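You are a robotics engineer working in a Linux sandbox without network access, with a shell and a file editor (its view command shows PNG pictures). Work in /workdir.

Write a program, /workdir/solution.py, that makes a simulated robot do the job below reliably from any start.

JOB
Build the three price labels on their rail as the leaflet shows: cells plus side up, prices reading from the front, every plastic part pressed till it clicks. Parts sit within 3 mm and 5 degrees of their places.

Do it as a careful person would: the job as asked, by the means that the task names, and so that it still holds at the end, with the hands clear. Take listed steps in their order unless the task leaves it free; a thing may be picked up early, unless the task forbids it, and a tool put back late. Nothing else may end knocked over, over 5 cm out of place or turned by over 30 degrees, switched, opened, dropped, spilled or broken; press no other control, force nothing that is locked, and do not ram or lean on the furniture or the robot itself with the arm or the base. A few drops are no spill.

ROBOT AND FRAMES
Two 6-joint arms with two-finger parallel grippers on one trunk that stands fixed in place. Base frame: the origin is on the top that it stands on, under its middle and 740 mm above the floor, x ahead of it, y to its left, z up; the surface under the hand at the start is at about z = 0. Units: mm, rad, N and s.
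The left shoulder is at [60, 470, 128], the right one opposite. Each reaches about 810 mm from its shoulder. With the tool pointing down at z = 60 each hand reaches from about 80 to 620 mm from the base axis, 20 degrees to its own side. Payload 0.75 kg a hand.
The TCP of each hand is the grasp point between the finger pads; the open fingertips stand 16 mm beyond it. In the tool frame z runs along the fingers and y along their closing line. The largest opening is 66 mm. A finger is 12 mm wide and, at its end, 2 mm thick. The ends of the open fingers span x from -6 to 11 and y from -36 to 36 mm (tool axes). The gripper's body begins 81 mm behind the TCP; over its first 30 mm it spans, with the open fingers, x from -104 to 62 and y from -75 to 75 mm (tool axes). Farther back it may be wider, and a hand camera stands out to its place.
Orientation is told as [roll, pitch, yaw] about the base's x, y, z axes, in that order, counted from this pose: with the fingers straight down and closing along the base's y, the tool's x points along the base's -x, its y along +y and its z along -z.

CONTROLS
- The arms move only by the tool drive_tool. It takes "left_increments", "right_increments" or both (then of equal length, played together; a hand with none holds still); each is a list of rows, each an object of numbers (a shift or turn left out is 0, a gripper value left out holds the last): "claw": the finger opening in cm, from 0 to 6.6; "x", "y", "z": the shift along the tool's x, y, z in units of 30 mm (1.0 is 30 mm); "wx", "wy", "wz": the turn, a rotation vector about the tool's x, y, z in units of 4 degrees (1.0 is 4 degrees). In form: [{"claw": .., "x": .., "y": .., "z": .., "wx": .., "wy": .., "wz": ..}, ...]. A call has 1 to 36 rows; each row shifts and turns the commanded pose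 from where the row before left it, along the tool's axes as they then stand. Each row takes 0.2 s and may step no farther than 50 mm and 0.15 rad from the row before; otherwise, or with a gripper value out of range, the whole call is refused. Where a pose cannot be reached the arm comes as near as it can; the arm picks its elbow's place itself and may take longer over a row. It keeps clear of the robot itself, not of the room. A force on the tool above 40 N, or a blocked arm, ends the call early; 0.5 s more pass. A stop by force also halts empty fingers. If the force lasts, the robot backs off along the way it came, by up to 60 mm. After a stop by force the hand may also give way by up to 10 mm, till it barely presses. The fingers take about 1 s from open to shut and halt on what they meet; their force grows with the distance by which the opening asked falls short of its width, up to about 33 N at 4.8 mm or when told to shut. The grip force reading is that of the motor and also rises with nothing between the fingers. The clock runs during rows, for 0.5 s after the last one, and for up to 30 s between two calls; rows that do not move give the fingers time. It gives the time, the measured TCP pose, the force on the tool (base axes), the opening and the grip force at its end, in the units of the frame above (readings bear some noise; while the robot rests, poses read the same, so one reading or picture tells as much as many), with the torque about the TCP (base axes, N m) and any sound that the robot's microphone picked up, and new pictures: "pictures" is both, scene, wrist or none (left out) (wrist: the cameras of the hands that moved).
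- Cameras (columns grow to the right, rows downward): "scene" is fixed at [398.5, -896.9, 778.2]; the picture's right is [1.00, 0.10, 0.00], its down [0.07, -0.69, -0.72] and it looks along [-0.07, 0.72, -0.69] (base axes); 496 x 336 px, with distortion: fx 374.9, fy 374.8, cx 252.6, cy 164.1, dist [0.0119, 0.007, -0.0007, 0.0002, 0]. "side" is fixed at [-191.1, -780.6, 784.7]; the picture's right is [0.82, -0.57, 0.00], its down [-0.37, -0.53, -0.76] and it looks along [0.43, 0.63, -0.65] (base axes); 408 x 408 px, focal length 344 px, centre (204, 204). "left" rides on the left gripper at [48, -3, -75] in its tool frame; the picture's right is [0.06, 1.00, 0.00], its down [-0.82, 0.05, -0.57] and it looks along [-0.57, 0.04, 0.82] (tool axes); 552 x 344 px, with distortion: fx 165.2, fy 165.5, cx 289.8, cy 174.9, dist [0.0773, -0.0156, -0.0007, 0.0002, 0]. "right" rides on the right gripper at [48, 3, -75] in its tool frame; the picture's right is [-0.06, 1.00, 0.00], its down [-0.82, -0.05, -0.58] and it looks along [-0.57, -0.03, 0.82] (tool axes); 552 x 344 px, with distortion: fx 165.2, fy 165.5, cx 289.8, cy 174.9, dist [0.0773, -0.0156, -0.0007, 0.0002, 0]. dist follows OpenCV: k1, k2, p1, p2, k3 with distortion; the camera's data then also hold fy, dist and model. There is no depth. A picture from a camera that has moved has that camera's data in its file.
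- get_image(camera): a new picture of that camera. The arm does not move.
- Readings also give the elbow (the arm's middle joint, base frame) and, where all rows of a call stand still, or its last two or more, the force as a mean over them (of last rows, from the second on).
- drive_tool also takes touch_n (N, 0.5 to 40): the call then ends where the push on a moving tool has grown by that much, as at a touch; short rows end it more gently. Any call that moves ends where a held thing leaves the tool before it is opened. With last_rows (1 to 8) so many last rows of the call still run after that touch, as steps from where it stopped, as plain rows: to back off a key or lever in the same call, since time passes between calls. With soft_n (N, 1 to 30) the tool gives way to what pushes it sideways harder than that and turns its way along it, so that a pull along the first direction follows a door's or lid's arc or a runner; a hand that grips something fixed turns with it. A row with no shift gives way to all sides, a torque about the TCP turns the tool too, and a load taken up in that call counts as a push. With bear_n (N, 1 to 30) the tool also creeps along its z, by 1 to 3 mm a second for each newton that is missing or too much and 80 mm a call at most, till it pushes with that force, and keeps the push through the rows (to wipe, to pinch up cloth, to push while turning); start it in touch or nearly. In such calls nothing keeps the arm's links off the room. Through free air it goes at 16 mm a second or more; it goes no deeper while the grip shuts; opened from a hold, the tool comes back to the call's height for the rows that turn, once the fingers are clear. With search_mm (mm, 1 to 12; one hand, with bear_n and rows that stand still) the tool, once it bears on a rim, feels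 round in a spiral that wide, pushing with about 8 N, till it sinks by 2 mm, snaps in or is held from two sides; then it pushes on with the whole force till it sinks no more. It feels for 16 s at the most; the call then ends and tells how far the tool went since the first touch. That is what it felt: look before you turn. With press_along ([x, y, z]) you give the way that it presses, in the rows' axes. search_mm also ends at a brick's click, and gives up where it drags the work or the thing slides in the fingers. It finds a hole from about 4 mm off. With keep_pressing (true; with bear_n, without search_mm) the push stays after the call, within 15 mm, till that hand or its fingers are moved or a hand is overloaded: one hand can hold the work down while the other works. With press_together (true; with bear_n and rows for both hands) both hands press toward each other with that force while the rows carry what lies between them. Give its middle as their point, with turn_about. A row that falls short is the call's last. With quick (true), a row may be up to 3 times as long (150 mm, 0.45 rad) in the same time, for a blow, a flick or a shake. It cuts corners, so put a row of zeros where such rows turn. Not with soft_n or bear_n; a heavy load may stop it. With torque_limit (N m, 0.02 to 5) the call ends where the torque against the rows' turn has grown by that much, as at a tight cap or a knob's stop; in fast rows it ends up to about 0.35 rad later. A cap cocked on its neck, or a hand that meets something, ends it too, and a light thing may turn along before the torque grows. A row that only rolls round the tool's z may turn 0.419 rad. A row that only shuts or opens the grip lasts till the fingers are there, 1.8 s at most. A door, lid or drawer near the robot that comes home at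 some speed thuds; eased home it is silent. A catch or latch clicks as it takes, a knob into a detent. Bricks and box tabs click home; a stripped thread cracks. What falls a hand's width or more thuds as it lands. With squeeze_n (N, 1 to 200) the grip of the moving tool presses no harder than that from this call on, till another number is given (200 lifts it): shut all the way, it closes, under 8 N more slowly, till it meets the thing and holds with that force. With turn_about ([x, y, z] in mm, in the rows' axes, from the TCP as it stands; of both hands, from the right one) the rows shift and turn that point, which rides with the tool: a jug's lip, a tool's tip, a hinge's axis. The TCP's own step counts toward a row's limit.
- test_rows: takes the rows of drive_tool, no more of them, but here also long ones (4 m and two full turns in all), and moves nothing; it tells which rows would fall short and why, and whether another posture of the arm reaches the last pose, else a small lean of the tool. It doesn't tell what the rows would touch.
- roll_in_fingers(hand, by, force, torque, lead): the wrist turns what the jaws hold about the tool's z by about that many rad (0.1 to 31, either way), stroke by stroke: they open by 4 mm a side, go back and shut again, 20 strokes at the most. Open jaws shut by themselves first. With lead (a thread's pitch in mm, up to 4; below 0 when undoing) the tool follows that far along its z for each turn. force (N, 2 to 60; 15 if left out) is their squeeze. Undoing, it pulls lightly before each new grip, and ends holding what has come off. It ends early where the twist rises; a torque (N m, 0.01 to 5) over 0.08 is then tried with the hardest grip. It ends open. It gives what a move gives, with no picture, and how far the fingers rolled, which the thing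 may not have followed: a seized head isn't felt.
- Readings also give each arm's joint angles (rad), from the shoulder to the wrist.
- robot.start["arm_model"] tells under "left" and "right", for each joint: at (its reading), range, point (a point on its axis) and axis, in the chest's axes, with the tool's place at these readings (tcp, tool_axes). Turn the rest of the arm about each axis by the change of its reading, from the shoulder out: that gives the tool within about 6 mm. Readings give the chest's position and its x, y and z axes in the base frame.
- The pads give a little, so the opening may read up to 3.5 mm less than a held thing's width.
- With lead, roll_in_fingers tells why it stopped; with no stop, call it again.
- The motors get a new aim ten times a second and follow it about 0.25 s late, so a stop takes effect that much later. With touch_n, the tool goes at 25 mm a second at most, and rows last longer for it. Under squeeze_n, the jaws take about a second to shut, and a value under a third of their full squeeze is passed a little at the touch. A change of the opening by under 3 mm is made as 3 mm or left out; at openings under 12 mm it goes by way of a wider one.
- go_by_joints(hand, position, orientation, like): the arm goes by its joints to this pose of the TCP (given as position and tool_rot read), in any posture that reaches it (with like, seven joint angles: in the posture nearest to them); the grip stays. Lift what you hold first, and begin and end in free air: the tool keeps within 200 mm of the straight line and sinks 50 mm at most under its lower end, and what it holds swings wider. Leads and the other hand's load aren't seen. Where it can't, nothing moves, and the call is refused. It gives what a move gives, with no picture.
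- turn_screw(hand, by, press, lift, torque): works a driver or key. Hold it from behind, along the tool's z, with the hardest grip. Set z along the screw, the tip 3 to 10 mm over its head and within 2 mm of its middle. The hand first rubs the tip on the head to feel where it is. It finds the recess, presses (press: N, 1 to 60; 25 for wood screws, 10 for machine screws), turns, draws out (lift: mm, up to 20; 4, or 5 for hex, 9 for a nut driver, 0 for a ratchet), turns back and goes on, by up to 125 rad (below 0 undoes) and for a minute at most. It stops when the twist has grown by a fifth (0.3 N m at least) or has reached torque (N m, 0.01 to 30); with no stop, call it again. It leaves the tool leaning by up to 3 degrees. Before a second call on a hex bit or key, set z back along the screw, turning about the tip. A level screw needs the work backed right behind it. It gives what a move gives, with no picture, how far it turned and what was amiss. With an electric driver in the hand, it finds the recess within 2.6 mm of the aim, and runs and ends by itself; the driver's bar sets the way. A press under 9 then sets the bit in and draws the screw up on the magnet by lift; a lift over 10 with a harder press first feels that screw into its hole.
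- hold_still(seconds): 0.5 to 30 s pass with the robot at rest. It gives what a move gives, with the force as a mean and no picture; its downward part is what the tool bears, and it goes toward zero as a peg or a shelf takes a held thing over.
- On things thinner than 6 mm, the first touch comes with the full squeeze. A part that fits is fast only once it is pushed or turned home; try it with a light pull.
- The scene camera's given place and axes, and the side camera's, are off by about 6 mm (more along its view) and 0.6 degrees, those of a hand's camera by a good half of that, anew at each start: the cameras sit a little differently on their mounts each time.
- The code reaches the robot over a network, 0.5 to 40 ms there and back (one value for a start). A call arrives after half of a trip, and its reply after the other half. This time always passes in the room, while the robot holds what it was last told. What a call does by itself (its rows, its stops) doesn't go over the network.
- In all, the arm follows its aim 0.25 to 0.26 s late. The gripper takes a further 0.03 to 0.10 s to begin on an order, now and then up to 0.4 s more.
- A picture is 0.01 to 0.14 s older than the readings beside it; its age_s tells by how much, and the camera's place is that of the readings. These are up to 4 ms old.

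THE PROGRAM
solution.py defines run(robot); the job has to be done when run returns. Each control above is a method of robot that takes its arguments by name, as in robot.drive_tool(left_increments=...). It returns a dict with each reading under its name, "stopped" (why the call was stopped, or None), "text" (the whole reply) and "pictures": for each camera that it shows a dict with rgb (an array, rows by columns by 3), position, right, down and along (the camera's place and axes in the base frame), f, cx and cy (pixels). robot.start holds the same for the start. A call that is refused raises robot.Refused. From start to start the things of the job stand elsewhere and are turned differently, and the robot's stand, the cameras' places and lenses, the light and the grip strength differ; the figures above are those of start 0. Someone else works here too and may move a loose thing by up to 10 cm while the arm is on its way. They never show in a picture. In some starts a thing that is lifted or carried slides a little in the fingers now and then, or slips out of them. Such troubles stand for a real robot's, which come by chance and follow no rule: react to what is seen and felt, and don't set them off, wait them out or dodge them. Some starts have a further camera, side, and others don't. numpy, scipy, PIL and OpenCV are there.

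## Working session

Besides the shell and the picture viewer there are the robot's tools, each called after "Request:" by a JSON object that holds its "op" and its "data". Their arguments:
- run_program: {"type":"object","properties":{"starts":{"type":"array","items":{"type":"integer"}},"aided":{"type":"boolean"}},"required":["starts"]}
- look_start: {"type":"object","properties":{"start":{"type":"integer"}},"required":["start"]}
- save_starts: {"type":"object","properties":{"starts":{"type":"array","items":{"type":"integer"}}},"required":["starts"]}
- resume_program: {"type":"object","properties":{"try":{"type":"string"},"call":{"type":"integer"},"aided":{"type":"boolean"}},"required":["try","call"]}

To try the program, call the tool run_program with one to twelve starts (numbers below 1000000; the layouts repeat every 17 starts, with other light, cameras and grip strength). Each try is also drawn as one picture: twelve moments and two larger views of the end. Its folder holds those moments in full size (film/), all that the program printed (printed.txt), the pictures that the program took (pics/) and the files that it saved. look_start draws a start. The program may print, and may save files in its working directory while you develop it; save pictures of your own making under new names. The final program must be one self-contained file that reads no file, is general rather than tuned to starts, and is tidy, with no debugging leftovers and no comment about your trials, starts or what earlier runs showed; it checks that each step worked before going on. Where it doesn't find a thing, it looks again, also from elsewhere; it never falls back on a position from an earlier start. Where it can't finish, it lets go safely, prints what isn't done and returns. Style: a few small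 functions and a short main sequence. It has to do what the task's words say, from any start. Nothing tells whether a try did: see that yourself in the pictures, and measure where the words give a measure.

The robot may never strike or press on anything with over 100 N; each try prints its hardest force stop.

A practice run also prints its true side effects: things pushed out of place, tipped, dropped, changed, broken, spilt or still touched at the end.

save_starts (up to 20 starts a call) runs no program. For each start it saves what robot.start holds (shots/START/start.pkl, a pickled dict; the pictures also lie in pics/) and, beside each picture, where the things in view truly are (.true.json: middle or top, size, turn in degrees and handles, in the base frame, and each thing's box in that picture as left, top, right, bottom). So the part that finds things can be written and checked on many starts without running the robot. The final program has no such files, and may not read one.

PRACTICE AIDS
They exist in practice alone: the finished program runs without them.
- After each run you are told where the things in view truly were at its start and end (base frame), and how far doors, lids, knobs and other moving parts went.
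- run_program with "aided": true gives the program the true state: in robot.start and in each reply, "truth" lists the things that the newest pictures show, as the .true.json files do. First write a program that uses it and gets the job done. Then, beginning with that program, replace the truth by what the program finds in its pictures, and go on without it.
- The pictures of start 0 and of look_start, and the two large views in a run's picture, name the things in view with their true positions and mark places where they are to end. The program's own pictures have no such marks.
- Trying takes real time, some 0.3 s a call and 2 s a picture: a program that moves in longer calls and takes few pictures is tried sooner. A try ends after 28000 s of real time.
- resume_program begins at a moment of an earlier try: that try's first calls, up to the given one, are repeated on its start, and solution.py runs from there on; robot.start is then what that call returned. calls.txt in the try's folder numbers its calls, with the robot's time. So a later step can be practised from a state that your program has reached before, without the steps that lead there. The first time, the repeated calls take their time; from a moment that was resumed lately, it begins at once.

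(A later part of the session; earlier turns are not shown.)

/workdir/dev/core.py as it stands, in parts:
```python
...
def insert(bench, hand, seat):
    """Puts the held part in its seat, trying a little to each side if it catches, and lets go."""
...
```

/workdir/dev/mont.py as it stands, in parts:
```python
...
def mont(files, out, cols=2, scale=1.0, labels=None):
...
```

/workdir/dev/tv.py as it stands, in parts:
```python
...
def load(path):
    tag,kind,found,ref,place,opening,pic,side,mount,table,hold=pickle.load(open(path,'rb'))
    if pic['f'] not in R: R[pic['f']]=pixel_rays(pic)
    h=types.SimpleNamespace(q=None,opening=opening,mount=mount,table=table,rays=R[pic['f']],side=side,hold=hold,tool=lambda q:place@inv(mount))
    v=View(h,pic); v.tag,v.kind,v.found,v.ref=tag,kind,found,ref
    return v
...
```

Request:
{"op": "run_program", "data": {"starts": [102,103,104,105,106,107,108,109,110,111,112,113]}}

```text
start 102: the program ran to its end; ended at 1492 s after 1257 calls; force stops 0; side effects: none; picture: runs/041_start102/film.png
truly, at the start (base frame, mm): coin cell middle [250.0, 18.0, 19.0], turned -94.0 degrees; coin cell middle [247.0, -38.0, 19.0], turned -69.0 degrees; coin cell middle [243.0, -94.0, 19.0], turned -69.0 degrees; coin cell middle [239.0, -150.0, 19.0], turned -44.0 degrees; coin cell middle [236.0, -206.0, 19.0], turned -44.0 degrees; coin cell middle [232.0, -262.0, 19.0], turned -19.0 degrees; blue label back middle [130.0, 102.0, 9.0], turned -127.0 degrees; blue price display middle [547.0, -460.0, 6.0], turned -169.0 degrees; pink label back middle [453.0, 68.0, 9.0], turned 15.0 degrees; pink price display middle [462.0, -181.0, 6.0], turned -144.0 degrees; orange label back middle [259.0, 148.0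, 9.0], turned 112.0 degrees; orange price display middle [293.0, -373.0, 6.0], turned 179.0 degrees; black end cap middle [434.0, 222.0, 9.0], turned 145.0 degrees; black end cap middle [438.0, -303.0, 9.0], turned -175.0 degrees; cell holder middle [241.0, -122.0, 8.0], turned -94.0 degrees; price rail leaflet middle [630.0, -122.0, 133.0], turned -90.0 degrees
truly, at the end (base frame, mm): coin cell middle [330.0, 6.0, 31.0], turned -95.0 degrees; coin cell middle [330.0, -26.0, 31.0], turned -69.0 degrees; coin cell middle [330.0, -93.0, 31.0], turned -69.0 degrees; coin cell middle [330.0, -126.0, 31.0], turned -43.0 degrees; coin cell middle [330.0, -193.0, 31.0], turned -43.0 degrees; coin cell middle [330.0, -226.0, 31.0], turned -18.0 degrees; blue label back middle [330.0, -10.0, 24.0], turned -90.0 degrees; blue price display middle [330.0, -10.0, 34.0], turned -90.0 degrees; pink label back middle [330.0, -110.0, 24.0], turned -90.0 degrees; pink price display middle [330.0, -110.0, 34.0], turned -90.0 degrees; orange label back middle [330.0, -210.0, 24.0], turned 90.0 degrees; orange price display middle [330.0, -210.0, 34.0], turned -90.0 degrees; black end cap middle [330.0, 59.0, 31.0], turned 91.0 degrees; black end cap middle [330.0, -279.0, 31.0], turned -90.0 degrees; purple spout cap middle [285.0, 435.0, 7.0], turned -90.0 degrees; green banded wipes roll middle [390.0, 435.0, 51.0], turned -90.0 degrees

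start 103: the program ran to its end; ended at 1372 s after 1151 calls; force stops 0; side effects: none; picture: runs/041_start103/film.png
truly, at the start (base frame, mm): coin cell middle [199.0, 108.0, 19.0], turned -90.0 degrees; coin cell middle [200.0, 52.0, 19.0], turned -65.0 degrees; coin cell middle [200.0, -4.0, 19.0], turned -65.0 degrees; coin cell middle [200.0, -60.0, 19.0], turned -40.0 degrees; coin cell middle [200.0, -116.0, 19.0], turned -40.0 degrees; coin cell middle [201.0, -172.0, 19.0], turned -15.0 degrees; blue label back middle [435.0, 27.0, 9.0], turned -2.0 degrees; blue price display middle [209.0, -318.0, 6.0], turned 90.0 degrees; pink label back middle [255.0, 272.0, 9.0], turned -89.0 degrees; pink price display middle [545.0, -296.0, 6.0], turned -91.0 degrees; orange label back middle [444.0, 263.0, 9.0], turned -71.0 degrees; orange price display middle [312.0, -375.0, 6.0], turned 64.0 degrees; black end cap middle [465.0, 100.0, 9.0], turned 73.0 degrees; black end cap middle [253.0, -197.0, 9.0], turned -11.0 degrees; cell holder middle [200.0, -32.0, 8.0], turned -90.0 degrees; price rail leaflet middle [623.0, 20.0, 133.0], turned -93.0 degrees
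truly, at the end (base frame, mm): coin cell middle [330.0, 56.0, 31.0], turned -90.0 degrees; coin cell middle [330.0, 23.0, 31.0], turned -64.0 degrees; coin cell middle [330.0, -43.0, 31.0], turned -64.0 degrees; coin cell middle [330.0, -77.0, 31.0], turned -37.0 degrees; coin cell middle [330.0, -143.0, 31.0], turned -38.0 degrees; coin cell middle [330.0, -176.0, 31.0], turned -13.0 degrees; blue label back middle [330.0, 40.0, 24.0], turned -90.0 degrees; blue price display middle [330.0, 40.0, 34.0], turned -90.0 degrees; pink label back middle [330.0, -60.0, 24.0], turned -90.0 degrees; pink price display middle [330.0, -60.0, 34.0], turned -90.0 degrees; orange label back middle [330.0, -160.0, 24.0], turned 90.0 degrees; orange price display middle [330.0, -160.0, 34.0], turned -90.0 degrees; black end cap middle [330.0, 109.0, 31.0], turned 90.0 degrees; black end cap middle [330.0, -229.0, 31.0], turned 90.0 degrees; purple spout cap middle [285.0, 485.0, 7.0], turned -90.0 degrees; green banded wipes roll middle [390.0, 485.0, 51.0], turned -90.0 degrees

start 104: the program ran to its end; ended at 1282 s after 1104 calls; force stops 0; side effects: none; picture: runs/041_start104/film.png
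truly, at the start (base frame, mm): coin cell middle [125.0, -102.0, 19.0], turned -79.0 degrees; coin cell middle [136.0, -156.0, 19.0], turned -54.0 degrees; coin cell middle [147.0, -211.0, 19.0], turned -54.0 degrees; coin cell middle [158.0, -266.0, 19.0], turned -29.0 degrees; coin cell middle [169.0, -321.0, 19.0], turned -29.0 degrees; coin cell middle [180.0, -376.0, 19.0], turned -4.0 degrees; blue label back middle [201.0, 203.0, 9.0], turned -55.0 degrees; blue price display middle [368.0, -348.0, 6.0], turned 103.0 degrees; pink label back middle [312.0, 135.0, 9.0], turned 96.0 degrees; pink price display middle [236.0, -508.0, 6.0], turned -105.0 degrees; orange label back middle [122.0, 28.0, 9.0], turned 92.0 degrees; orange price display middle [467.0, -468.0, 6.0], turned -128.0 degrees; black end cap middle [379.0, -105.0, 9.0], turned -77.0 degrees; black end cap middle [380.0, -226.0, 9.0], turned 38.0 degrees; purple banded wipes roll middle [340.0, 475.0, 51.0], turned 50.0 degrees; green banded wipes roll middle [340.0, 385.0, 51.0], turned -90.0 degrees
truly, at the end (base frame, mm): coin cell middle [280.0, -43.0, 31.0], turned -33.0 degrees; coin cell middle [280.0, -76.0, 31.0], turned -32.0 degrees; coin cell middle [280.0, -143.0, 31.0], turned -54.0 degrees; coin cell middle [280.0, -176.0, 31.0], turned -30.0 degrees; coin cell middle [280.0, -244.0, 31.0], turned 15.0 degrees; coin cell middle [280.0, -277.0, 31.0], turned 41.0 degrees; blue label back middle [280.0, -60.0, 24.0], turned -90.0 degrees; blue price display middle [280.0, -60.0, 34.0], turned -90.0 degrees; pink label back middle [280.0, -160.0, 24.0], turned 90.0 degrees; pink price display middle [280.0, -160.0, 34.0], turned -90.0 degrees; orange label back middle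 [280.0, -260.0, 24.0], turned 90.0 degrees; orange price display middle [280.0, -260.0, 34.0], turned -90.0 degrees; black end cap middle [280.0, 9.0, 31.0], turned -90.0 degrees; black end cap middle [280.0, -329.0, 31.0], turned 90.0 degrees; purple banded wipes roll middle [340.0, 475.0, 51.0], turned 50.0 degrees; green banded wipes roll middle [340.0, 385.0, 51.0], turned -90.0 degrees
pink back: it is not as it was last seen

start 105: the program ran to its end; ended at 1317 s after 1110 calls; force stops 0; side effects: none; picture: runs/041_start105/film.png
truly, at the start (base frame, mm): coin cell middle [168.0, 28.0, 19.0], turned -91.0 degrees; coin cell middle [167.0, -28.0, 19.0], turned -66.0 degrees; coin cell middle [167.0, -84.0, 19.0], turned -66.0 degrees; coin cell middle [166.0, -140.0, 19.0], turned -41.0 degrees; coin cell middle [166.0, -196.0, 19.0], turned -41.0 degrees; coin cell middle [165.0, -252.0, 19.0], turned -16.0 degrees; blue label back middle [374.0, 264.0, 9.0], turned -170.0 degrees; blue price display middle [415.0, -213.0, 6.0], turned 79.0 degrees; pink label back middle [384.0, 19.0, 9.0], turned 131.0 degrees; pink price display middle [69.0, -304.0, 6.0], turned -134.0 degrees; orange label back middle [157.0, 299.0, 9.0], turned 20.0 degrees; orange price display middle [323.0, -442.0, 6.0], turned 7.0 degrees; black end cap middle [419.0, 113.0, 9.0], turned 86.0 degrees; black end cap middle [443.0, -377.0, 9.0], turned 22.0 degrees; cell holder middle [167.0, -112.0, 8.0], turned -91.0 degrees; price rail leaflet middle [574.0, -42.0, 133.0], turned -89.0 degrees
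truly, at the end (base frame, mm): coin cell middle [280.0, 56.0, 31.0], turned -91.0 degrees; coin cell middle [280.0, 24.0, 31.0], turned -65.0 degrees; coin cell middle [280.0, -43.0, 31.0], turned -64.0 degrees; coin cell middle [280.0, -76.0, 31.0], turned -38.0 degrees; coin cell middle [280.0, -143.0, 31.0], turned -16.0 degrees; coin cell middle [280.0, -176.0, 31.0], turned -14.0 degrees; blue label back middle [280.0, 40.0, 24.0], turned 90.0 degrees; blue price display middle [280.0, 40.0, 34.0], turned -90.0 degrees; pink label back middle [280.0, -60.0, 24.0], turned 90.0 degrees; pink price display middle [280.0, -60.0, 34.0], turned -90.0 degrees; orange label back middle [280.0, -160.0, 24.0], turned 90.0 degrees; orange price display middle [280.0, -160.0, 34.0], turned -90.0 degrees; black end cap middle [280.0, 109.0, 31.0], turned -90.0 degrees; black end cap middle [280.0, -229.0, 31.0], turned 90.0 degrees; green banded wipes roll middle [340.0, 485.0, 51.0], turned -90.0 degrees; purple banded wipes roll middle [340.0, 575.0, 51.0], turned 50.0 degrees
pink back: it is not as it was last seen

start 106: the program ran to its end; ended at 1543 s after 1297 calls; force stops 0; side effects: none; picture: runs/041_start106/film.png
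truly, at the start (base frame, mm): coin cell middle [259.0, 179.0, 19.0], turned -100.0 degrees; coin cell middle [249.0, 124.0, 19.0], turned -75.0 degrees; coin cell middle [239.0, 69.0, 19.0], turned -75.0 degrees; coin cell middle [229.0, 14.0, 19.0], turned -50.0 degrees; coin cell middle [219.0, -41.0, 19.0], turned -50.0 degrees; coin cell middle [209.0, -96.0, 19.0], turned -25.0 degrees; blue label back middle [443.0, 346.0, 9.0], turned -53.0 degrees; blue price display middle [447.0, -71.0, 6.0], turned 30.0 degrees; pink label back middle [146.0, 330.0, 9.0], turned 86.0 degrees; pink price display middle [228.0, -244.0, 6.0], turned 124.0 degrees; orange label back middle [452.0, 55.0, 9.0], turned -112.0 degrees; orange price display middle [339.0, -259.0, 6.0], turned -71.0 degrees; black end cap middle [275.0, 361.0, 9.0], turned -140.0 degrees; black end cap middle [599.0, -205.0, 9.0], turned 172.0 degrees; cell holder middle [234.0, 42.0, 8.0], turned -100.0 degrees; price rail leaflet middle [618.0, 109.0, 133.0], turned -88.0 degrees
truly, at the end (base frame, mm): coin cell middle [330.0, 156.0, 31.0], turned -101.0 degrees; coin cell middle [330.0, 123.0, 31.0], turned -77.0 degrees; coin cell middle [330.0, 56.0, 31.0], turned -76.0 degrees; coin cell middle [330.0, 23.0, 31.0], turned -52.0 degrees; coin cell middle [330.0, -43.0, 31.0], turned -52.0 degrees; coin cell middle [330.0, -76.0, 31.0], turned -26.0 degrees; blue label back middle [330.0, 140.0, 24.0], turned 90.0 degrees; blue price display middle [330.0, 140.0, 34.0], turned -90.0 degrees; pink label back middle [330.0, 40.0, 24.0], turned -90.0 degrees; pink price display middle [330.0, 40.0, 34.0], turned -90.0 degrees; orange label back middle [330.0, -60.0, 24.0], turned -90.0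 degrees; orange price display middle [330.0, -60.0, 34.0], turned -90.0 degrees; black end cap middle [330.0, 209.0, 31.0], turned 90.0 degrees; black end cap middle [330.0, -129.0, 31.0], turned 90.0 degrees; purple spout cap middle [285.0, 585.0, 7.0], turned -90.0 degrees; green banded wipes roll middle [390.0, 585.0, 51.0], turned -90.0 degrees
end cap: it is not as it was last seen
end cap: it is not held well

start 107: the program ran to its end; ended at 1496 s after 1231 calls; force stops 0; side effects: none; picture: runs/041_start107/film.png
truly, at the start (base frame, mm): coin cell middle [124.0, 162.0, 19.0], turned -88.0 degrees; coin cell middle [127.0, 106.0, 19.0], turned -63.0 degrees; coin cell middle [129.0, 50.0, 19.0], turned -63.0 degrees; coin cell middle [131.0, -6.0, 19.0], turned -38.0 degrees; coin cell middle [133.0, -62.0, 19.0], turned -38.0 degrees; coin cell middle [135.0, -117.0, 19.0], turned -13.0 degrees; blue label back middle [392.0, 220.0, 9.0], turned 82.0 degrees; blue price display middle [422.0, -281.0, 6.0], turned 27.0 degrees; pink label back middle [525.0, 371.0, 9.0], turned -64.0 degrees; pink price display middle [157.0, -294.0, 6.0], turned -129.0 degrees; orange label back middle [53.0, 268.0, 9.0], turned 48.0 degrees; orange price display middle [394.0, -31.0, 6.0], turned -179.0 degrees; black end cap middle [255.0, 270.0, 9.0], turned 82.0 degrees; black end cap middle [221.0, -385.0, 9.0], turned 160.0 degrees; cell holder middle [130.0, 22.0, 8.0], turned -88.0 degrees; price rail leaflet middle [570.0, 35.0, 133.0], turned -92.0 degrees
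truly, at the end (base frame, mm): coin cell middle [280.0, 156.0, 31.0], turned -52.0 degrees; coin cell middle [280.0, 124.0, 31.0], turned -85.0 degrees; coin cell middle [280.0, 56.0, 31.0], turned -130.0 degrees; coin cell middle [280.0, 24.0, 31.0], turned -37.0 degrees; coin cell middle [280.0, -43.0, 31.0], turned -14.0 degrees; coin cell middle [280.0, -76.0, 31.0], turned 11.0 degrees; blue label back middle [280.0, 140.0, 24.0], turned -90.0 degrees; blue price display middle [280.0, 140.0, 34.0], turned -90.0 degrees; pink label back middle [280.0, 40.0, 24.0], turned 90.0 degrees; pink price display middle [280.0, 40.0, 34.0], turned -90.0 degrees; orange label back middle [280.0, -60.0, 24.0], turned -90.0 degrees; orange price display middle [280.0, -60.0, 34.0], turned -90.0 degrees; black end cap middle [280.0, 209.0, 31.0], turned 90.0 degrees; black end cap middle [280.0, -129.0, 31.0], turned -90.0 degrees; green banded wipes roll middle [340.0, 585.0, 51.0], turned -90.0 degrees; purple spout cap middle [235.0, 585.0, 7.0], turned -90.0 degrees
cell: it is not held well

start 108: the program ran to its end; ended at 1482 s after 1278 calls; force stops 0; side effects: none; picture: runs/041_start108/film.png
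truly, at the start (base frame, mm): coin cell middle [265.0, 78.0, 19.0], turned -91.0 degrees; coin cell middle [263.0, 22.0, 19.0], turned -66.0 degrees; coin cell middle [262.0, -34.0, 19.0], turned -66.0 degrees; coin cell middle [260.0, -90.0, 19.0], turned -41.0 degrees; coin cell middle [259.0, -146.0, 19.0], turned -41.0 degrees; coin cell middle [257.0, -202.0, 19.0], turned -16.0 degrees; blue label back middle [230.0, 319.0, 9.0], turned 33.0 degrees; blue price display middle [313.0, -280.0, 6.0], turned 9.0 degrees; pink label back middle [539.0, 383.0, 9.0], turned 18.0 degrees; pink price display middle [231.0, -420.0, 6.0], turned -114.0 degrees; orange label back middle [364.0, 335.0, 9.0], turned 64.0 degrees; orange price display middle [442.0, 31.0, 6.0], turned -88.0 degrees; black end cap middle [184.0, 467.0, 9.0], turned 172.0 degrees; black end cap middle [76.0, -80.0, 9.0], turned -175.0 degrees; cell holder middle [261.0, -62.0, 8.0], turned -91.0 degrees; price rail leaflet middle [612.0, -18.0, 133.0], turned -93.0 degrees
truly, at the end (base frame, mm): coin cell middle [330.0, 156.0, 31.0], turned -92.0 degrees; coin cell middle [330.0, 124.0, 31.0], turned -63.0 degrees; coin cell middle [330.0, 57.0, 31.0], turned -66.0 degrees; coin cell middle [330.0, 24.0, 31.0], turned -38.0 degrees; coin cell middle [330.0, -43.0, 31.0], turned -40.0 degrees; coin cell middle [330.0, -76.0, 31.0], turned -15.0 degrees; blue label back middle [330.0, 140.0, 24.0], turned -90.0 degrees; blue price display middle [330.0, 140.0, 34.0], turned -90.0 degrees; pink label back middle [330.0, 40.0, 24.0], turned -90.0 degrees; pink price display middle [330.0, 40.0, 34.0], turned -90.0 degrees; orange label back middle [330.0, -60.0, 24.0], turned -90.0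 degrees; orange price display middle [330.0, -60.0, 34.0], turned -90.0 degrees; black end cap middle [330.0, 209.0, 31.0], turned 90.0 degrees; black end cap middle [330.0, -129.0, 31.0], turned -90.0 degrees; purple spout cap middle [285.0, 585.0, 7.0], turned -90.0 degrees; green banded wipes roll middle [390.0, 585.0, 51.0], turned -90.0 degrees

start 109: the program ran to its end; ended at 1366 s after 1168 calls; force stops 0; side effects: none; picture: runs/041_start109/film.png
truly, at the start (base frame, mm): coin cell middle [178.0, 41.0, 19.0], turned -83.0 degrees; coin cell middle [185.0, -14.0, 19.0], turned -58.0 degrees; coin cell middle [193.0, -70.0, 19.0], turned -58.0 degrees; coin cell middle [200.0, -126.0, 19.0], turned -33.0 degrees; coin cell middle [207.0, -181.0, 19.0], turned -33.0 degrees; coin cell middle [214.0, -237.0, 19.0], turned -8.0 degrees; blue label back middle [375.0, 305.0, 9.0], turned -139.0 degrees; blue price display middle [444.0, -323.0, 6.0], turned 168.0 degrees; pink label back middle [248.0, 163.0, 9.0], turned -176.0 degrees; pink price display middle [326.0, -402.0, 6.0], turned -119.0 degrees; orange label back middle [225.0, 298.0, 9.0], turned -171.0 degrees; orange price display middle [180.0, -578.0, 6.0], turned -150.0 degrees; black end cap middle [527.0, 227.0, 9.0], turned 143.0 degrees; black end cap middle [223.0, -391.0, 9.0], turned 173.0 degrees; price rail leaflet middle [520.0, -46.0, 133.0], turned -94.0 degrees; cell holder middle [196.0, -98.0, 8.0], turned -83.0 degrees
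truly, at the end (base frame, mm): coin cell middle [330.0, 7.0, 31.0], turned -82.0 degrees; coin cell middle [330.0, -26.0, 31.0], turned -55.0 degrees; coin cell middle [330.0, -94.0, 31.0], turned -57.0 degrees; coin cell middle [330.0, -126.0, 31.0], turned -33.0 degrees; coin cell middle [330.0, -193.0, 31.0], turned -33.0 degrees; coin cell middle [330.0, -226.0, 31.0], turned -9.0 degrees; blue label back middle [330.0, -10.0, 24.0], turned -90.0 degrees; blue price display middle [330.0, -10.0, 34.0], turned -90.0 degrees; pink label back middle [330.0, -110.0, 24.0], turned -90.0 degrees; pink price display middle [330.0, -110.0, 34.0], turned -90.0 degrees; orange label back middle [330.0, -210.0, 24.0], turned 90.0 degrees; orange price display middle [330.0, -210.0, 34.0], turned -90.0 degrees; black end cap middle [330.0, 59.0, 31.0], turned 90.0 degrees; black end cap middle [330.0, -279.0, 31.0], turned 90.0 degrees; purple spout cap middle [285.0, 435.0, 7.0], turned -90.0 degrees; green banded wipes roll middle [390.0, 435.0, 51.0], turned -90.0 degrees

start 110: the program ran to its end; ended at 1405 s after 1204 calls; force stops 0; side effects: none; picture: runs/041_start110/film.png
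truly, at the start (base frame, mm): coin cell middle [250.0, -12.0, 19.0], turned -88.0 degrees; coin cell middle [252.0, -68.0, 19.0], turned -63.0 degrees; coin cell middle [254.0, -124.0, 19.0], turned -63.0 degrees; coin cell middle [256.0, -180.0, 19.0], turned -38.0 degrees; coin cell middle [258.0, -236.0, 19.0], turned -38.0 degrees; coin cell middle [259.0, -292.0, 19.0], turned -13.0 degrees; blue label back middle [201.0, 85.0, 9.0], turned -125.0 degrees; blue price display middle [434.0, -499.0, 6.0], turned 25.0 degrees; pink label back middle [314.0, 106.0, 9.0], turned -60.0 degrees; pink price display middle [124.0, -317.0, 6.0], turned 133.0 degrees; orange label back middle [364.0, 248.0, 9.0], turned -16.0 degrees; orange price display middle [427.0, -188.0, 6.0], turned -116.0 degrees; black end cap middle [422.0, -68.0, 9.0], turned -67.0 degrees; black end cap middle [264.0, -445.0, 9.0], turned 60.0 degrees; cell holder middle [255.0, -152.0, 8.0], turned -88.0 degrees; price rail leaflet middle [600.0, -119.0, 133.0], turned -87.0 degrees
truly, at the end (base frame, mm): coin cell middle [330.0, -44.0, 31.0], turned -87.0 degrees; coin cell middle [330.0, -76.0, 31.0], turned -62.0 degrees; coin cell middle [330.0, -144.0, 31.0], turned -62.0 degrees; coin cell middle [330.0, -176.0, 31.0], turned -37.0 degrees; coin cell middle [330.0, -243.0, 31.0], turned -38.0 degrees; coin cell middle [330.0, -276.0, 31.0], turned -12.0 degrees; blue label back middle [330.0, -60.0, 24.0], turned -90.0 degrees; blue price display middle [330.0, -60.0, 34.0], turned -90.0 degrees; pink label back middle [330.0, -160.0, 24.0], turned -90.0 degrees; pink price display middle [330.0, -160.0, 34.0], turned -90.0 degrees; orange label back middle [330.0, -260.0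, 24.0], turned -90.0 degrees; orange price display middle [330.0, -260.0, 34.0], turned -90.0 degrees; black end cap middle [330.0, 9.0, 31.0], turned -90.0 degrees; black end cap middle [330.0, -329.0, 31.0], turned 89.0 degrees; purple spout cap middle [285.0, 385.0, 7.0], turned -90.0 degrees; green banded wipes roll middle [390.0, 385.0, 51.0], turned -90.0 degrees
orange back: it is not as it was last seen

start 111: the program ran to its end; ended at 1287 s after 1060 calls; force stops 0; side effects: none; picture: runs/041_start111/film.png
truly, at the start (base frame, mm): coin cell middle [157.0, 20.0, 19.0], turned -78.0 degrees; coin cell middle [168.0, -35.0, 19.0], turned -53.0 degrees; coin cell middle [180.0, -90.0, 19.0], turned -53.0 degrees; coin cell middle [192.0, -145.0, 19.0], turned -28.0 degrees; coin cell middle [203.0, -200.0, 19.0], turned -28.0 degrees; coin cell middle [215.0, -254.0, 19.0], turned -3.0 degrees; blue label back middle [411.0, 56.0, 9.0], turned -84.0 degrees; blue price display middle [353.0, -509.0, 6.0], turned -42.0 degrees; pink label back middle [170.0, 292.0, 9.0], turned 80.0 degrees; pink price display middle [85.0, -308.0, 6.0], turned 92.0 degrees; orange label back middle [165.0, 95.0, 9.0], turned -9.0 degrees; orange price display middle [429.0, -181.0, 6.0], turned -6.0 degrees; black end cap middle [270.0, 253.0, 9.0], turned 49.0 degrees; black end cap middle [447.0, -395.0, 9.0], turned -132.0 degrees; cell holder middle [186.0, -117.0, 8.0], turned -78.0 degrees; price rail leaflet middle [604.0, -137.0, 133.0], turned -91.0 degrees
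truly, at the end (base frame, mm): coin cell middle [330.0, 6.0, 31.0], turned -79.0 degrees; coin cell middle [330.0, -26.0, 31.0], turned -53.0 degrees; coin cell middle [330.0, -93.0, 31.0], turned -53.0 degrees; coin cell middle [330.0, -126.0, 31.0], turned -28.0 degrees; coin cell middle [330.0, -193.0, 31.0], turned -29.0 degrees; coin cell middle [330.0, -226.0, 31.0], turned -3.0 degrees; blue label back middle [330.0, -10.0, 24.0], turned -90.0 degrees; blue price display middle [330.0, -10.0, 34.0], turned -90.0 degrees; pink label back middle [330.0, -110.0, 24.0], turned -90.0 degrees; pink price display middle [330.0, -110.0, 34.0], turned -90.0 degrees; orange label back middle [330.0, -210.0, 24.0], turned 90.0 degrees; orange price display middle [330.0, -210.0, 34.0], turned -90.0 degrees; black end cap middle [330.0, 59.0, 31.0], turned 90.0 degrees; black end cap middle [330.0, -279.0, 31.0], turned 90.0 degrees; purple spout cap middle [285.0, 435.0, 7.0], turned -90.0 degrees; green banded wipes roll middle [390.0, 435.0, 51.0], turned -90.0 degrees

start 112: the program ran to its end; ended at 1365 s after 1145 calls; force stops 0; side effects: none; picture: runs/041_start112/film.png
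truly, at the start (base frame, mm): coin cell middle [173.0, 38.0, 19.0], turned -72.0 degrees; coin cell middle [190.0, -15.0, 19.0], turned -47.0 degrees; coin cell middle [208.0, -68.0, 19.0], turned -47.0 degrees; coin cell middle [225.0, -122.0, 19.0], turned -22.0 degrees; coin cell middle [242.0, -175.0, 19.0], turned -22.0 degrees; coin cell middle [259.0, -228.0, 19.0], turned 3.0 degrees; blue label back middle [438.0, 112.0, 9.0], turned -78.0 degrees; blue price display middle [262.0, -459.0, 6.0], turned 43.0 degrees; pink label back middle [203.0, 310.0, 9.0], turned 26.0 degrees; pink price display middle [342.0, -332.0, 6.0], turned 165.0 degrees; orange label back middle [560.0, 250.0, 9.0], turned -120.0 degrees; orange price display middle [560.0, -344.0, 6.0], turned 84.0 degrees; black end cap middle [389.0, 308.0, 9.0], turned 104.0 degrees; black end cap middle [409.0, -18.0, 9.0], turned -36.0 degrees; cell holder middle [216.0, -95.0, 8.0], turned -72.0 degrees; price rail leaflet middle [608.0, -42.0, 133.0], turned -91.0 degrees
truly, at the end (base frame, mm): coin cell middle [330.0, 107.0, 31.0], turned -73.0 degrees; coin cell middle [330.0, 74.0, 31.0], turned -48.0 degrees; coin cell middle [330.0, 7.0, 31.0], turned -48.0 degrees; coin cell middle [330.0, -26.0, 31.0], turned -22.0 degrees; coin cell middle [330.0, -93.0, 31.0], turned -22.0 degrees; blue label back middle [330.0, 90.0, 24.0], turned 90.0 degrees; blue price display middle [330.0, 90.0, 34.0], turned -90.0 degrees; pink label back middle [330.0, -10.0, 24.0], turned 90.0 degrees; pink price display middle [330.0, -10.0, 34.0], turned -90.0 degrees; orange label back middle [330.0, -110.0, 24.0], turned -90.0 degrees; orange price display middle [330.0, -110.0, 34.0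], turned -90.0 degrees; black end cap middle [330.0, 159.0, 31.0], turned 90.0 degrees; black end cap middle [330.0, -179.0, 31.0], turned 90.0 degrees; purple spout cap middle [285.0, 535.0, 7.0], turned -90.0 degrees; green banded wipes roll middle [390.0, 535.0, 51.0], turned -90.0 degrees; yellow spout cap middle [285.0, 625.0, 7.0], turned -90.0 degrees

start 113: the program ran to its end; ended at 1430 s after 1225 calls; force stops 0; side effects: none; picture: runs/041_start113/film.png
truly, at the start (base frame, mm): coin cell middle [125.0, 24.0, 19.0], turned -78.0 degrees; coin cell middle [137.0, -31.0, 19.0], turned -53.0 degrees; coin cell middle [148.0, -86.0, 19.0], turned -53.0 degrees; coin cell middle [159.0, -141.0, 19.0], turned -28.0 degrees; coin cell middle [171.0, -195.0, 19.0], turned -28.0 degrees; coin cell middle [182.0, -250.0, 19.0], turned -3.0 degrees; blue label back middle [299.0, 148.0, 9.0], turned 178.0 degrees; blue price display middle [146.0, -631.0, 6.0], turned 159.0 degrees; pink label back middle [416.0, 42.0, 9.0], turned 78.0 degrees; pink price display middle [418.0, -279.0, 6.0], turned 66.0 degrees; orange label back middle [354.0, 239.0, 9.0], turned -152.0 degrees; orange price display middle [264.0, -479.0, 6.0], turned 97.0 degrees; black end cap middle [37.0, 84.0, 9.0], turned 63.0 degrees; black end cap middle [360.0, -405.0, 9.0], turned -94.0 degrees; price rail leaflet middle [577.0, -177.0, 133.0], turned -90.0 degrees; cell holder middle [154.0, -113.0, 8.0], turned -78.0 degrees
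truly, at the end (base frame, mm): coin cell middle [280.0, -43.0, 31.0], turned -34.0 degrees; coin cell middle [280.0, -77.0, 31.0], turned -32.0 degrees; coin cell middle [280.0, -143.0, 31.0], turned -54.0 degrees; coin cell middle [280.0, -176.0, 31.0], turned -28.0 degrees; coin cell middle [280.0, -244.0, 31.0], turned -30.0 degrees; coin cell middle [280.0, -276.0, 31.0], turned -3.0 degrees; blue label back middle [280.0, -60.0, 24.0], turned 90.0 degrees; blue price display middle [280.0, -60.0, 34.0], turned -90.0 degrees; pink label back middle [280.0, -160.0, 24.0], turned 90.0 degrees; pink price display middle [280.0, -160.0, 34.0], turned -90.0 degrees; orange label back middle [280.0, -260.0, 24.0], turned 90.0 degrees; orange price display middle [280.0, -260.0, 34.0], turned -90.0 degrees; black end cap middle [280.0, 9.0, 31.0], turned 90.0 degrees; black end cap middle [280.0, -329.0, 31.0], turned -89.0 degrees; purple banded wipes roll middle [340.0, 475.0, 51.0], turned 50.0 degrees; green banded wipes roll middle [340.0, 385.0, 51.0], turned -90.0 degrees
orange back: the fingers do not get down beside it
```

```bash
cd /workdir && cmp solution.py dev/final.py && echo "solution.py = final.py"; ls runs/041_start112 runs/041_start112/film; ls runs/041_start112/pics | wc -l; head -5 runs/041_start112/calls.txt | cut -c1-300; for s in $(seq 102 113); do echo "$s snaps: $(grep -c snap runs/041_start$s/calls.txt) thuds: $(grep -c thud runs/041_start$s/calls.txt) left: $(grep -c 'left the tool' runs/041_start$s/calls.txt) | $(cat runs/041_start$s/printed.txt | tr '\n' ';')"; done
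```

```text
solution.py = final.py
runs/041_start112:
calls.txt
film
film.png
pics
printed.txt
solution.py

runs/041_start112/film:
00_0s.png
01_44s.png
02_92s.png
03_147s.png
04_227s.png
05_350s.png
06_479s.png
07_621s.png
08_766s.png
09_942s.png
10_1159s.png
11_1365s.png
242
1 0.8 s go_by_joints
2 0.8 s test_rows
3 4.8 s drive_tool
4 5.5 s go_by_joints
5 5.6 s test_rows
102 snaps: 0 thuds: 0 left: 0 | 
103 snaps: 0 thuds: 0 left: 0 | 
104 snaps: 0 thuds: 0 left: 0 | pink back: it is not as it was last seen;
105 snaps: 0 thuds: 0 left: 0 | pink back: it is not as it was last seen;
106 snaps: 0 thuds: 0 left: 0 | end cap: it is not as it was last seen;end cap: it is not held well;
107 snaps: 0 thuds: 0 left: 0 | cell: it is not held well;
108 snaps: 0 thuds: 0 left: 0 | 
109 snaps: 0 thuds: 0 left: 0 | 
110 snaps: 0 thuds: 0 left: 0 | orange back: it is not as it was last seen;
111 snaps: 0 thuds: 0 left: 0 | 
112 snaps: 0 thuds: 0 left: 0 | 
113 snaps: 0 thuds: 0 left: 0 | orange back: the fingers do not get down beside it;
```

View /workdir/runs/041_start112/film.png

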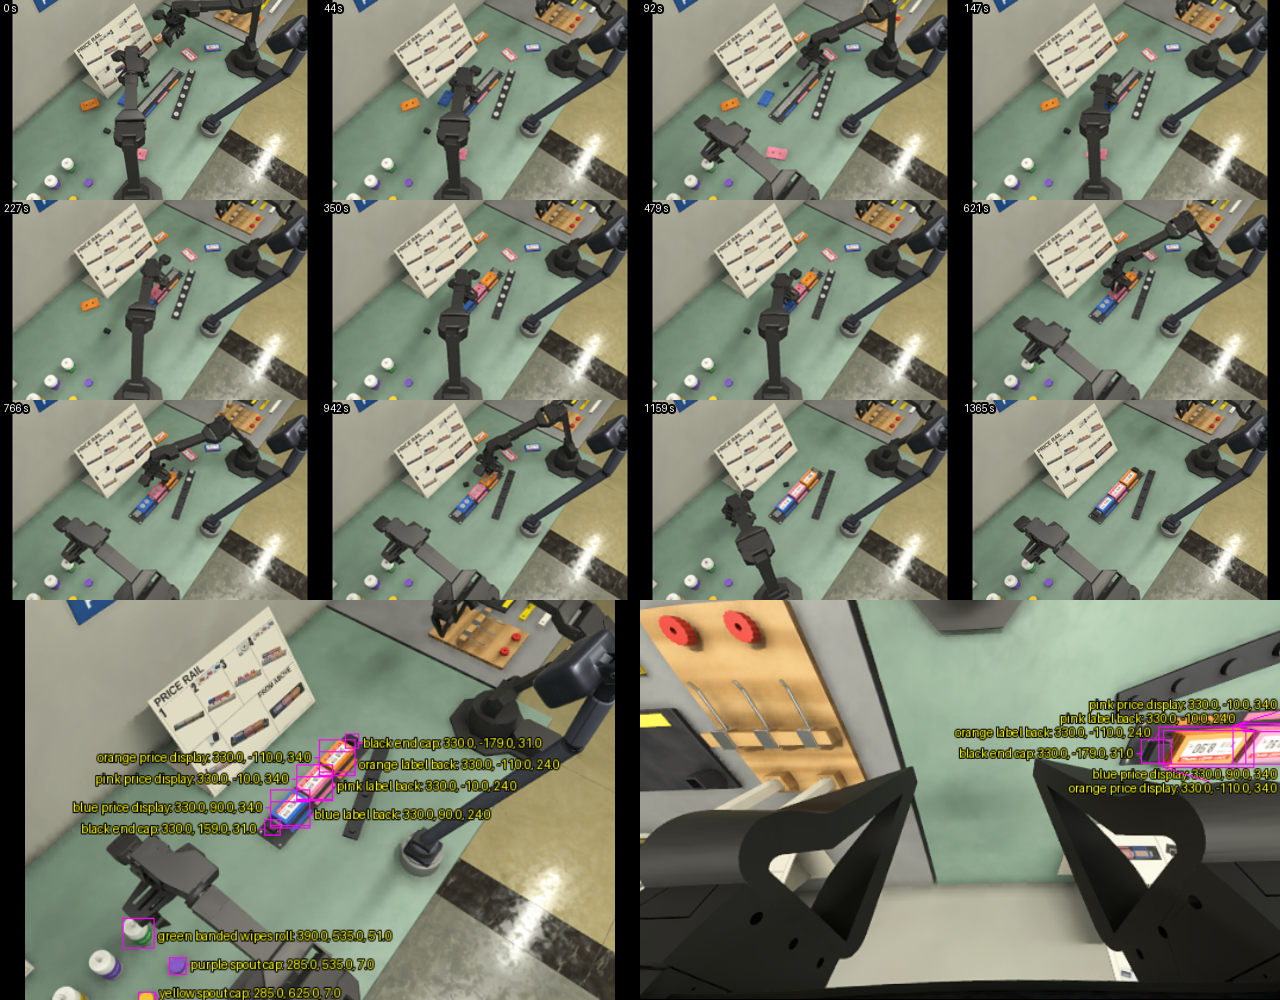

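```bash
cd /workdir && ls runs/041_start112/pics | head -8; for s in 112 106 107; do echo "== $s"; ls runs/041_start$s/pics | grep -E "png|jpg" | tr '\n' ' ' | sed 's/\.png//g; s/_left/L/g; s/_right/R/g'; echo; done; cat runs/041_start112/pics/$(ls runs/041_start112/pics | grep json | tail -1) | head -c 700; cat dev/mont.py | head -30
```

```text
000_left.json
000_left.png
000_right.json
000_right.png
000_scene.json
000_scene.png
000_side.json
000_side.png
== 112
000L 000R 000_scene 000_side 012L 016L 021L 026L 030L 035L 040L 044L 050L 058R 063R 067R 072R 076R 081R 086R 090R 096R 1005R 1010R 1012R 1032R 1044L 1046L 1062L 1066L 1068L 1090L 1102R 1104R 110L 1122R 112L 1163R 1165R 1177R 1181R 1183R 1207R 128L 134L 137L 162L 171L 173L 188L 193L 196L 226L 234L 237L 250L 254L 262L 296L 305L 307L 332L 337L 341L 370L 391L 393L 401L 403L 422L 426L 435L 473L 510L 512L 523R 525R 562R 566R 570R 601R 624R 626R 634R 636R 650R 654R 656R 680R 708R 710R 719R 721R 735R 739R 745R 772R 797R 799R 807R 809R 820R 824R 828R 854R 876R 878R 886R 888R 897R 901R 903R 932R 940R 942R 952R 957R 960R 980R 988R 990R 
== 106
000L 000R 000_scene 000_side 011L 016L 020L 025L 029L 034L 039L 043L 049L 057R 062R 066R 071R 075R 080R 085R 089R 095R 1001L 1024L 1035R 1037R 1049R 1054R 1058R 1082R 1091R 1093R 109L 1105R 1109R 1113R 111L 1132R 1143L 1145L 1153L 1155L 1165L 1196L 1198L 1231L 1242L 1244L 1254L 1258L 1262L 1286L 1297R 1299R 1334R 1338R 1340R 1361R 144L 150L 152L 187L 195L 198L 211L 217L 221L 252L 261L 264L 280L 284L 288L 316L 324L 327L 356L 360L 364L 388L 411L 413L 422L 424L 452L 456L 460L 500L 518L 520L 528L 530L 556L 560L 563L 603L 626L 629L 637L 639L 654L 658L 662L 688L 714L 716L 728R 730R 751R 755R 759R 789R 818R 820R 828R 830R 843R 847R 851R 881R 905R 907R 915R 917R 939R 982L 984L 995L 999L 
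== 107
000L 000R 000_scene 000_side 011L 016L 020L 025L 029L 034L 039L 043L 049L 057R 062R 066R 071R 075R 080R 085R 089R 095R 1001L 1003L 1017L 1021L 1023L 1044L 1055R 1057R 1079R 1083R 1085R 108L 1108R 1117R 1119R 111L 1133R 1138R 1142R 1166R 1177L 1179L 1193L 1197L 1203L 1237L 1248R 1250R 1262R 1266R 1269R 1294R 135L 141L 143L 177L 187L 189L 203L 209L 212L 248L 256L 258L 281L 285L 289L 317L 325L 327L 340L 378L 380L 393L 398L 404L 427L 450L 452L 461L 463L 477L 482L 485L 512L 535L 537L 545L 547L 576L 580L 583L 622L 648L 651L 662R 664R 677R 682R 685R 711R 734R 736R 744R 746R 759R 763R 768R 814R 839R 841R 849R 851R 877R 881R 885R 910R 933R 935R 943R 945R 960R 
{"position": [573.5, -304.0, 119.4], "right": [0.9787, -0.1988, -0.0509], "down": [-0.1372, -0.8181, 0.5584], "along": [-0.1526, -0.5395, -0.828], "f": 165.2, "cx": 289.8, "cy": 174.9, "fy": 165.5, "dist": [0.0773, -0.0156, -0.0007, 0.0002, 0], "model": "radial", "age_s": 0.046}import sys, cv2, numpy as np
def mont(files, out, cols=2, scale=1.0, labels=None):
    ims=[cv2.imread(f) if isinstance(f,str) else f for f in files]
    ims=[cv2.resize(i,None,fx=scale,fy=scale,interpolation=cv2.INTER_CUBIC) if scale!=1 else i for i in ims]
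    h=max(i.shape[0] for i in ims); w=max(i.shape[1] for i in ims)
    rows=(len(ims)+cols-1)//cols
    M=np.zeros((rows*h,cols*w,3),np.uint8)
    for k,i in enumerate(ims):
        r,c=divmod(k,cols); M[r*h:r*h+i.shape[0],c*w:c*w+i.shape[1]]=i
        lab = labels[k] if labels else (files[k][-28:] if isinstance(files[k],str) else '')
        cv2.putText(M,lab,(c*w+3,r*h+12),0,0.4,(0,255,255),1)
    cv2.imwrite(out,M)
if __name__=='__main__':
    mont(sys.argv[4:],sys.argv[1],int(sys.argv[2]),float(sys.argv[3]))
```

```bash
cd /workdir && P=runs/041_start; python dev/mont.py v/a.png 2 1.0 ${P}112/pics/932_right.png ${P}112/pics/1068_left.png ${P}112/pics/942_right.png ${P}112/pics/1032_right.png && python dev/mont.py v/b.png 3 0.85 ${P}106/pics/1145_left.png ${P}106/pics/1153_left.png ${P}106/pics/1155_left.png ${P}106/pics/1165_left.png ${P}106/pics/1196_left.png ${P}106/pics/1198_left.png ${P}106/pics/1231_left.png ${P}107/pics/325_left.png ${P}107/pics/327_left.png ${P}107/pics/340_left.png ${P}107/pics/378_left.png ${P}107/pics/393_left.png
```

```text
(no output)
```

View /workdir/v/a.png

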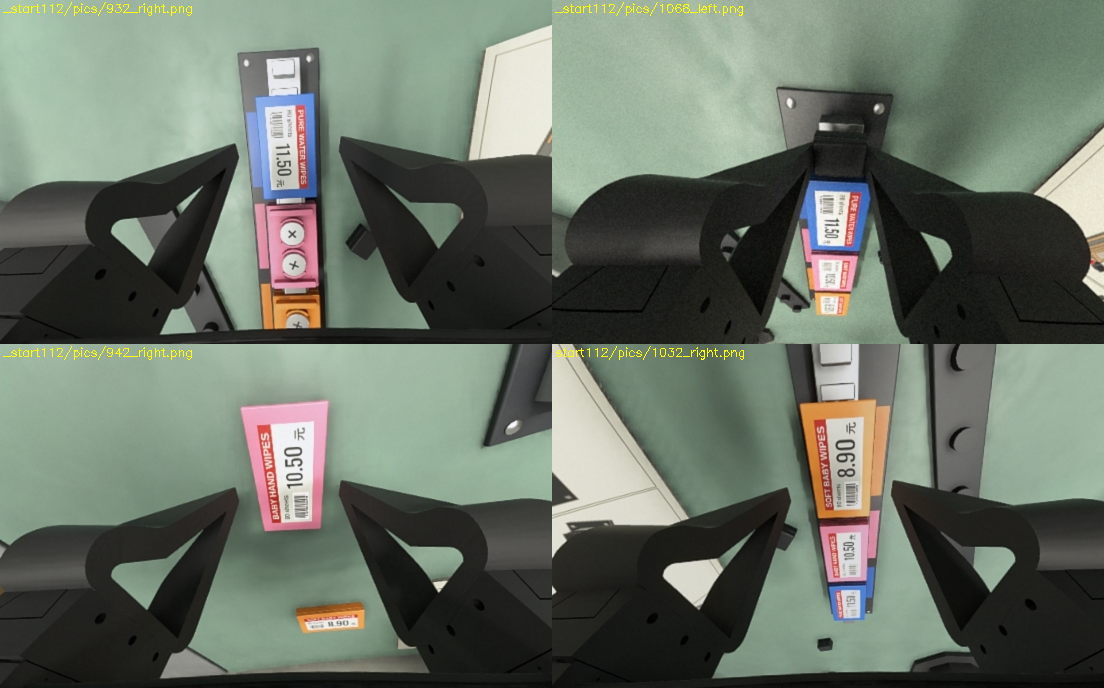

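View /workdir/v/b.png

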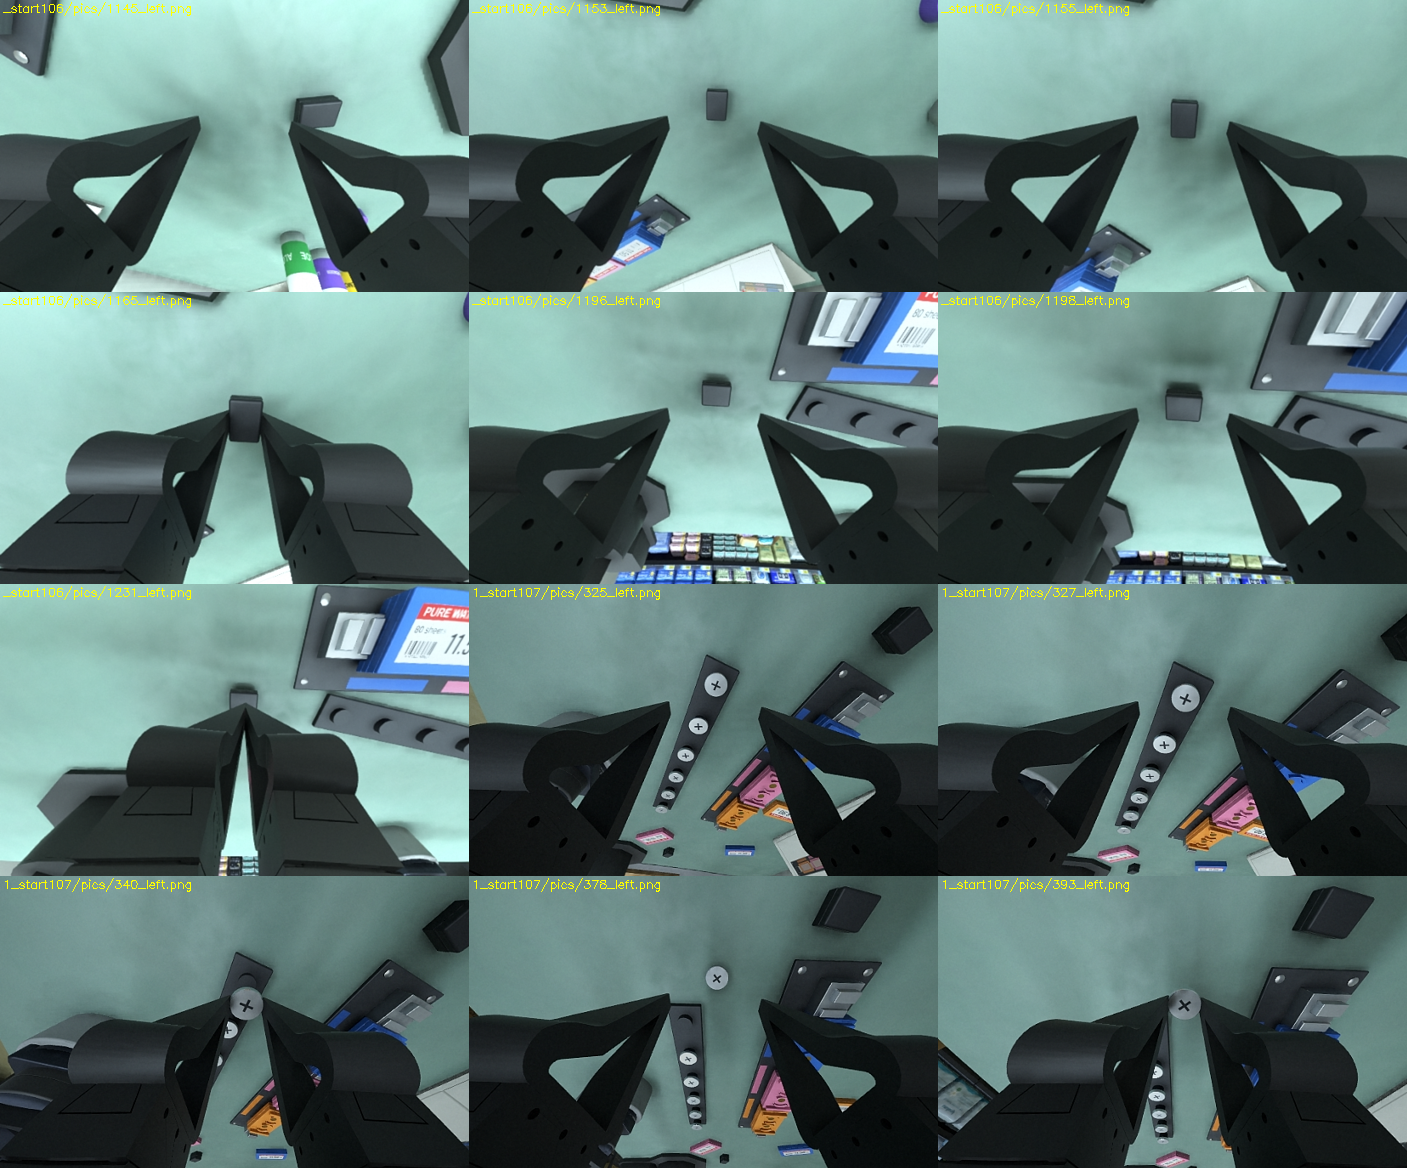

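```bash
cd /workdir && P=runs/041_start; sed -n 1160,1246p ${P}106/calls.txt | awk '{printf "%s:%s:%s ", $1,$2,substr($4,1,2)}'; echo; for n in 1153 1155 1165 1196 1198 1231 1242 1244 1254; do python -c "
import json;d=json.load(open('${P}106/pics/${n}_left.json'));print($n,d['position'],d['along'])"; done
python - <<'EOF'
import cv2,sys
sys.path.insert(0,'/workdir/dev'); from mont import mont
P='/workdir/runs/041_start'
def crop(f,g=1):
    i=cv2.imread(P+f)[60:230,190:390]; return cv2.resize(cv2.convertScaleAbs(i,alpha=g),None,fx=2.2,fy=2.2,interpolation=cv2.INTER_CUBIC)
fs=['112/pics/854_right.png','112/pics/876_right.png','112/pics/878_right.png','107/pics/340_left.png','107/pics/393_left.png','107/pics/461_left.png','106/pics/1198_left.png','106/pics/1231_left.png','106/pics/1244_left.png']
mont([crop(f,1.6 if f.startswith('107') else 1) for f in fs],'/workdir/v/a.png',3,1.0,fs)
EOF
```

```text
1160:1364.4:dr 1161:1365.3:dr 1162:1366.2:dr 1163:1367.2:dr 1164:1369.7:dr 1165:1371.8:dr 1166:1372.5:dr 1167:1374.7:dr 1168:1377.5:dr 1169:1379.6:dr 1170:1379.9:te 1171:1380.0:te 1172:1380.0:te 1173:1380.0:te 1174:1380.8:go 1175:1380.8:te 1176:1388.3:dr 1177:1389.1:dr 1178:1391.7:dr 1179:1392.4:dr 1180:1395.2:dr 1181:1396.7:dr 1182:1397.7:dr 1183:1398.7:dr 1184:1399.6:dr 1185:1400.5:dr 1186:1401.5:dr 1187:1403.6:dr 1188:1405.5:dr 1189:1406.2:dr 1190:1407.7:go 1191:1407.8:te 1192:1412.3:dr 1193:1413.0:dr 1194:1415.3:dr 1195:1416.5:dr 1196:1417.4:dr 1197:1418.1:dr 1198:1420.2:dr 1199:1421.5:dr 1200:1422.5:dr 1201:1423.4:dr 1202:1424.3:dr 1203:1425.2:dr 1204:1426.2:dr 1205:1427.1:dr 1206:1428.0:dr 1207:1429.0:dr 1208:1429.9:dr 1209:1430.8:dr 1210:1431.7:dr 1211:1432.7:dr 1212:1433.8:dr 1213:1434.9:dr 1214:1436.1:dr 1215:1437.2:dr 1216:1438.5:dr 1217:1439.8:dr 1218:1442.2:dr 1219:1444.3:dr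 1220:1445.0:dr 1221:1446.8:go 1222:1446.8:te 1223:1452.4:dr 1224:1452.4:te 1225:1452.4:te 1226:1452.5:te 1227:1452.5:te 1228:1453.2:go 1229:1453.3:te 1230:1460.6:dr 1231:1461.3:dr 1232:1464.1:dr 1233:1464.9:dr 1234:1467.2:dr 1235:1468.7:dr 1236:1469.7:dr 1237:1470.7:dr 1238:1471.6:dr 1239:1472.5:dr 1240:1473.5:dr 1241:1474.4:dr 1242:1475.3:dr 1243:1476.3:dr 1244:1477.2:dr 1245:1478.1:dr 1246:1479.0:dr 
1153 [209.5, 427.0, 158.1] [0.3857, -0.3328, -0.8606]
1155 [210.0, 421.4, 123.4] [0.3677, -0.2802, -0.8868]
1165 [211.6, 420.9, 139.8] [0.3658, -0.2808, -0.8874]
1196 [312.0, 287.0, 158.3] [-0.5302, 0.0058, -0.8479]
1198 [311.0, 284.0, 122.3] [-0.5312, 0.0119, -0.8472]
1231 [305.6, 285.6, 161.5] [-0.4062, -0.0175, -0.9136]
1242 [247.2, 284.5, 158.2] [0.4905, 0.0268, -0.871]
1244 [236.5, 286.4, 122.7] [0.4849, 0.0208, -0.8743]
1254 [239.2, 285.3, 137.9] [0.471, 0.0341, -0.8815]
```

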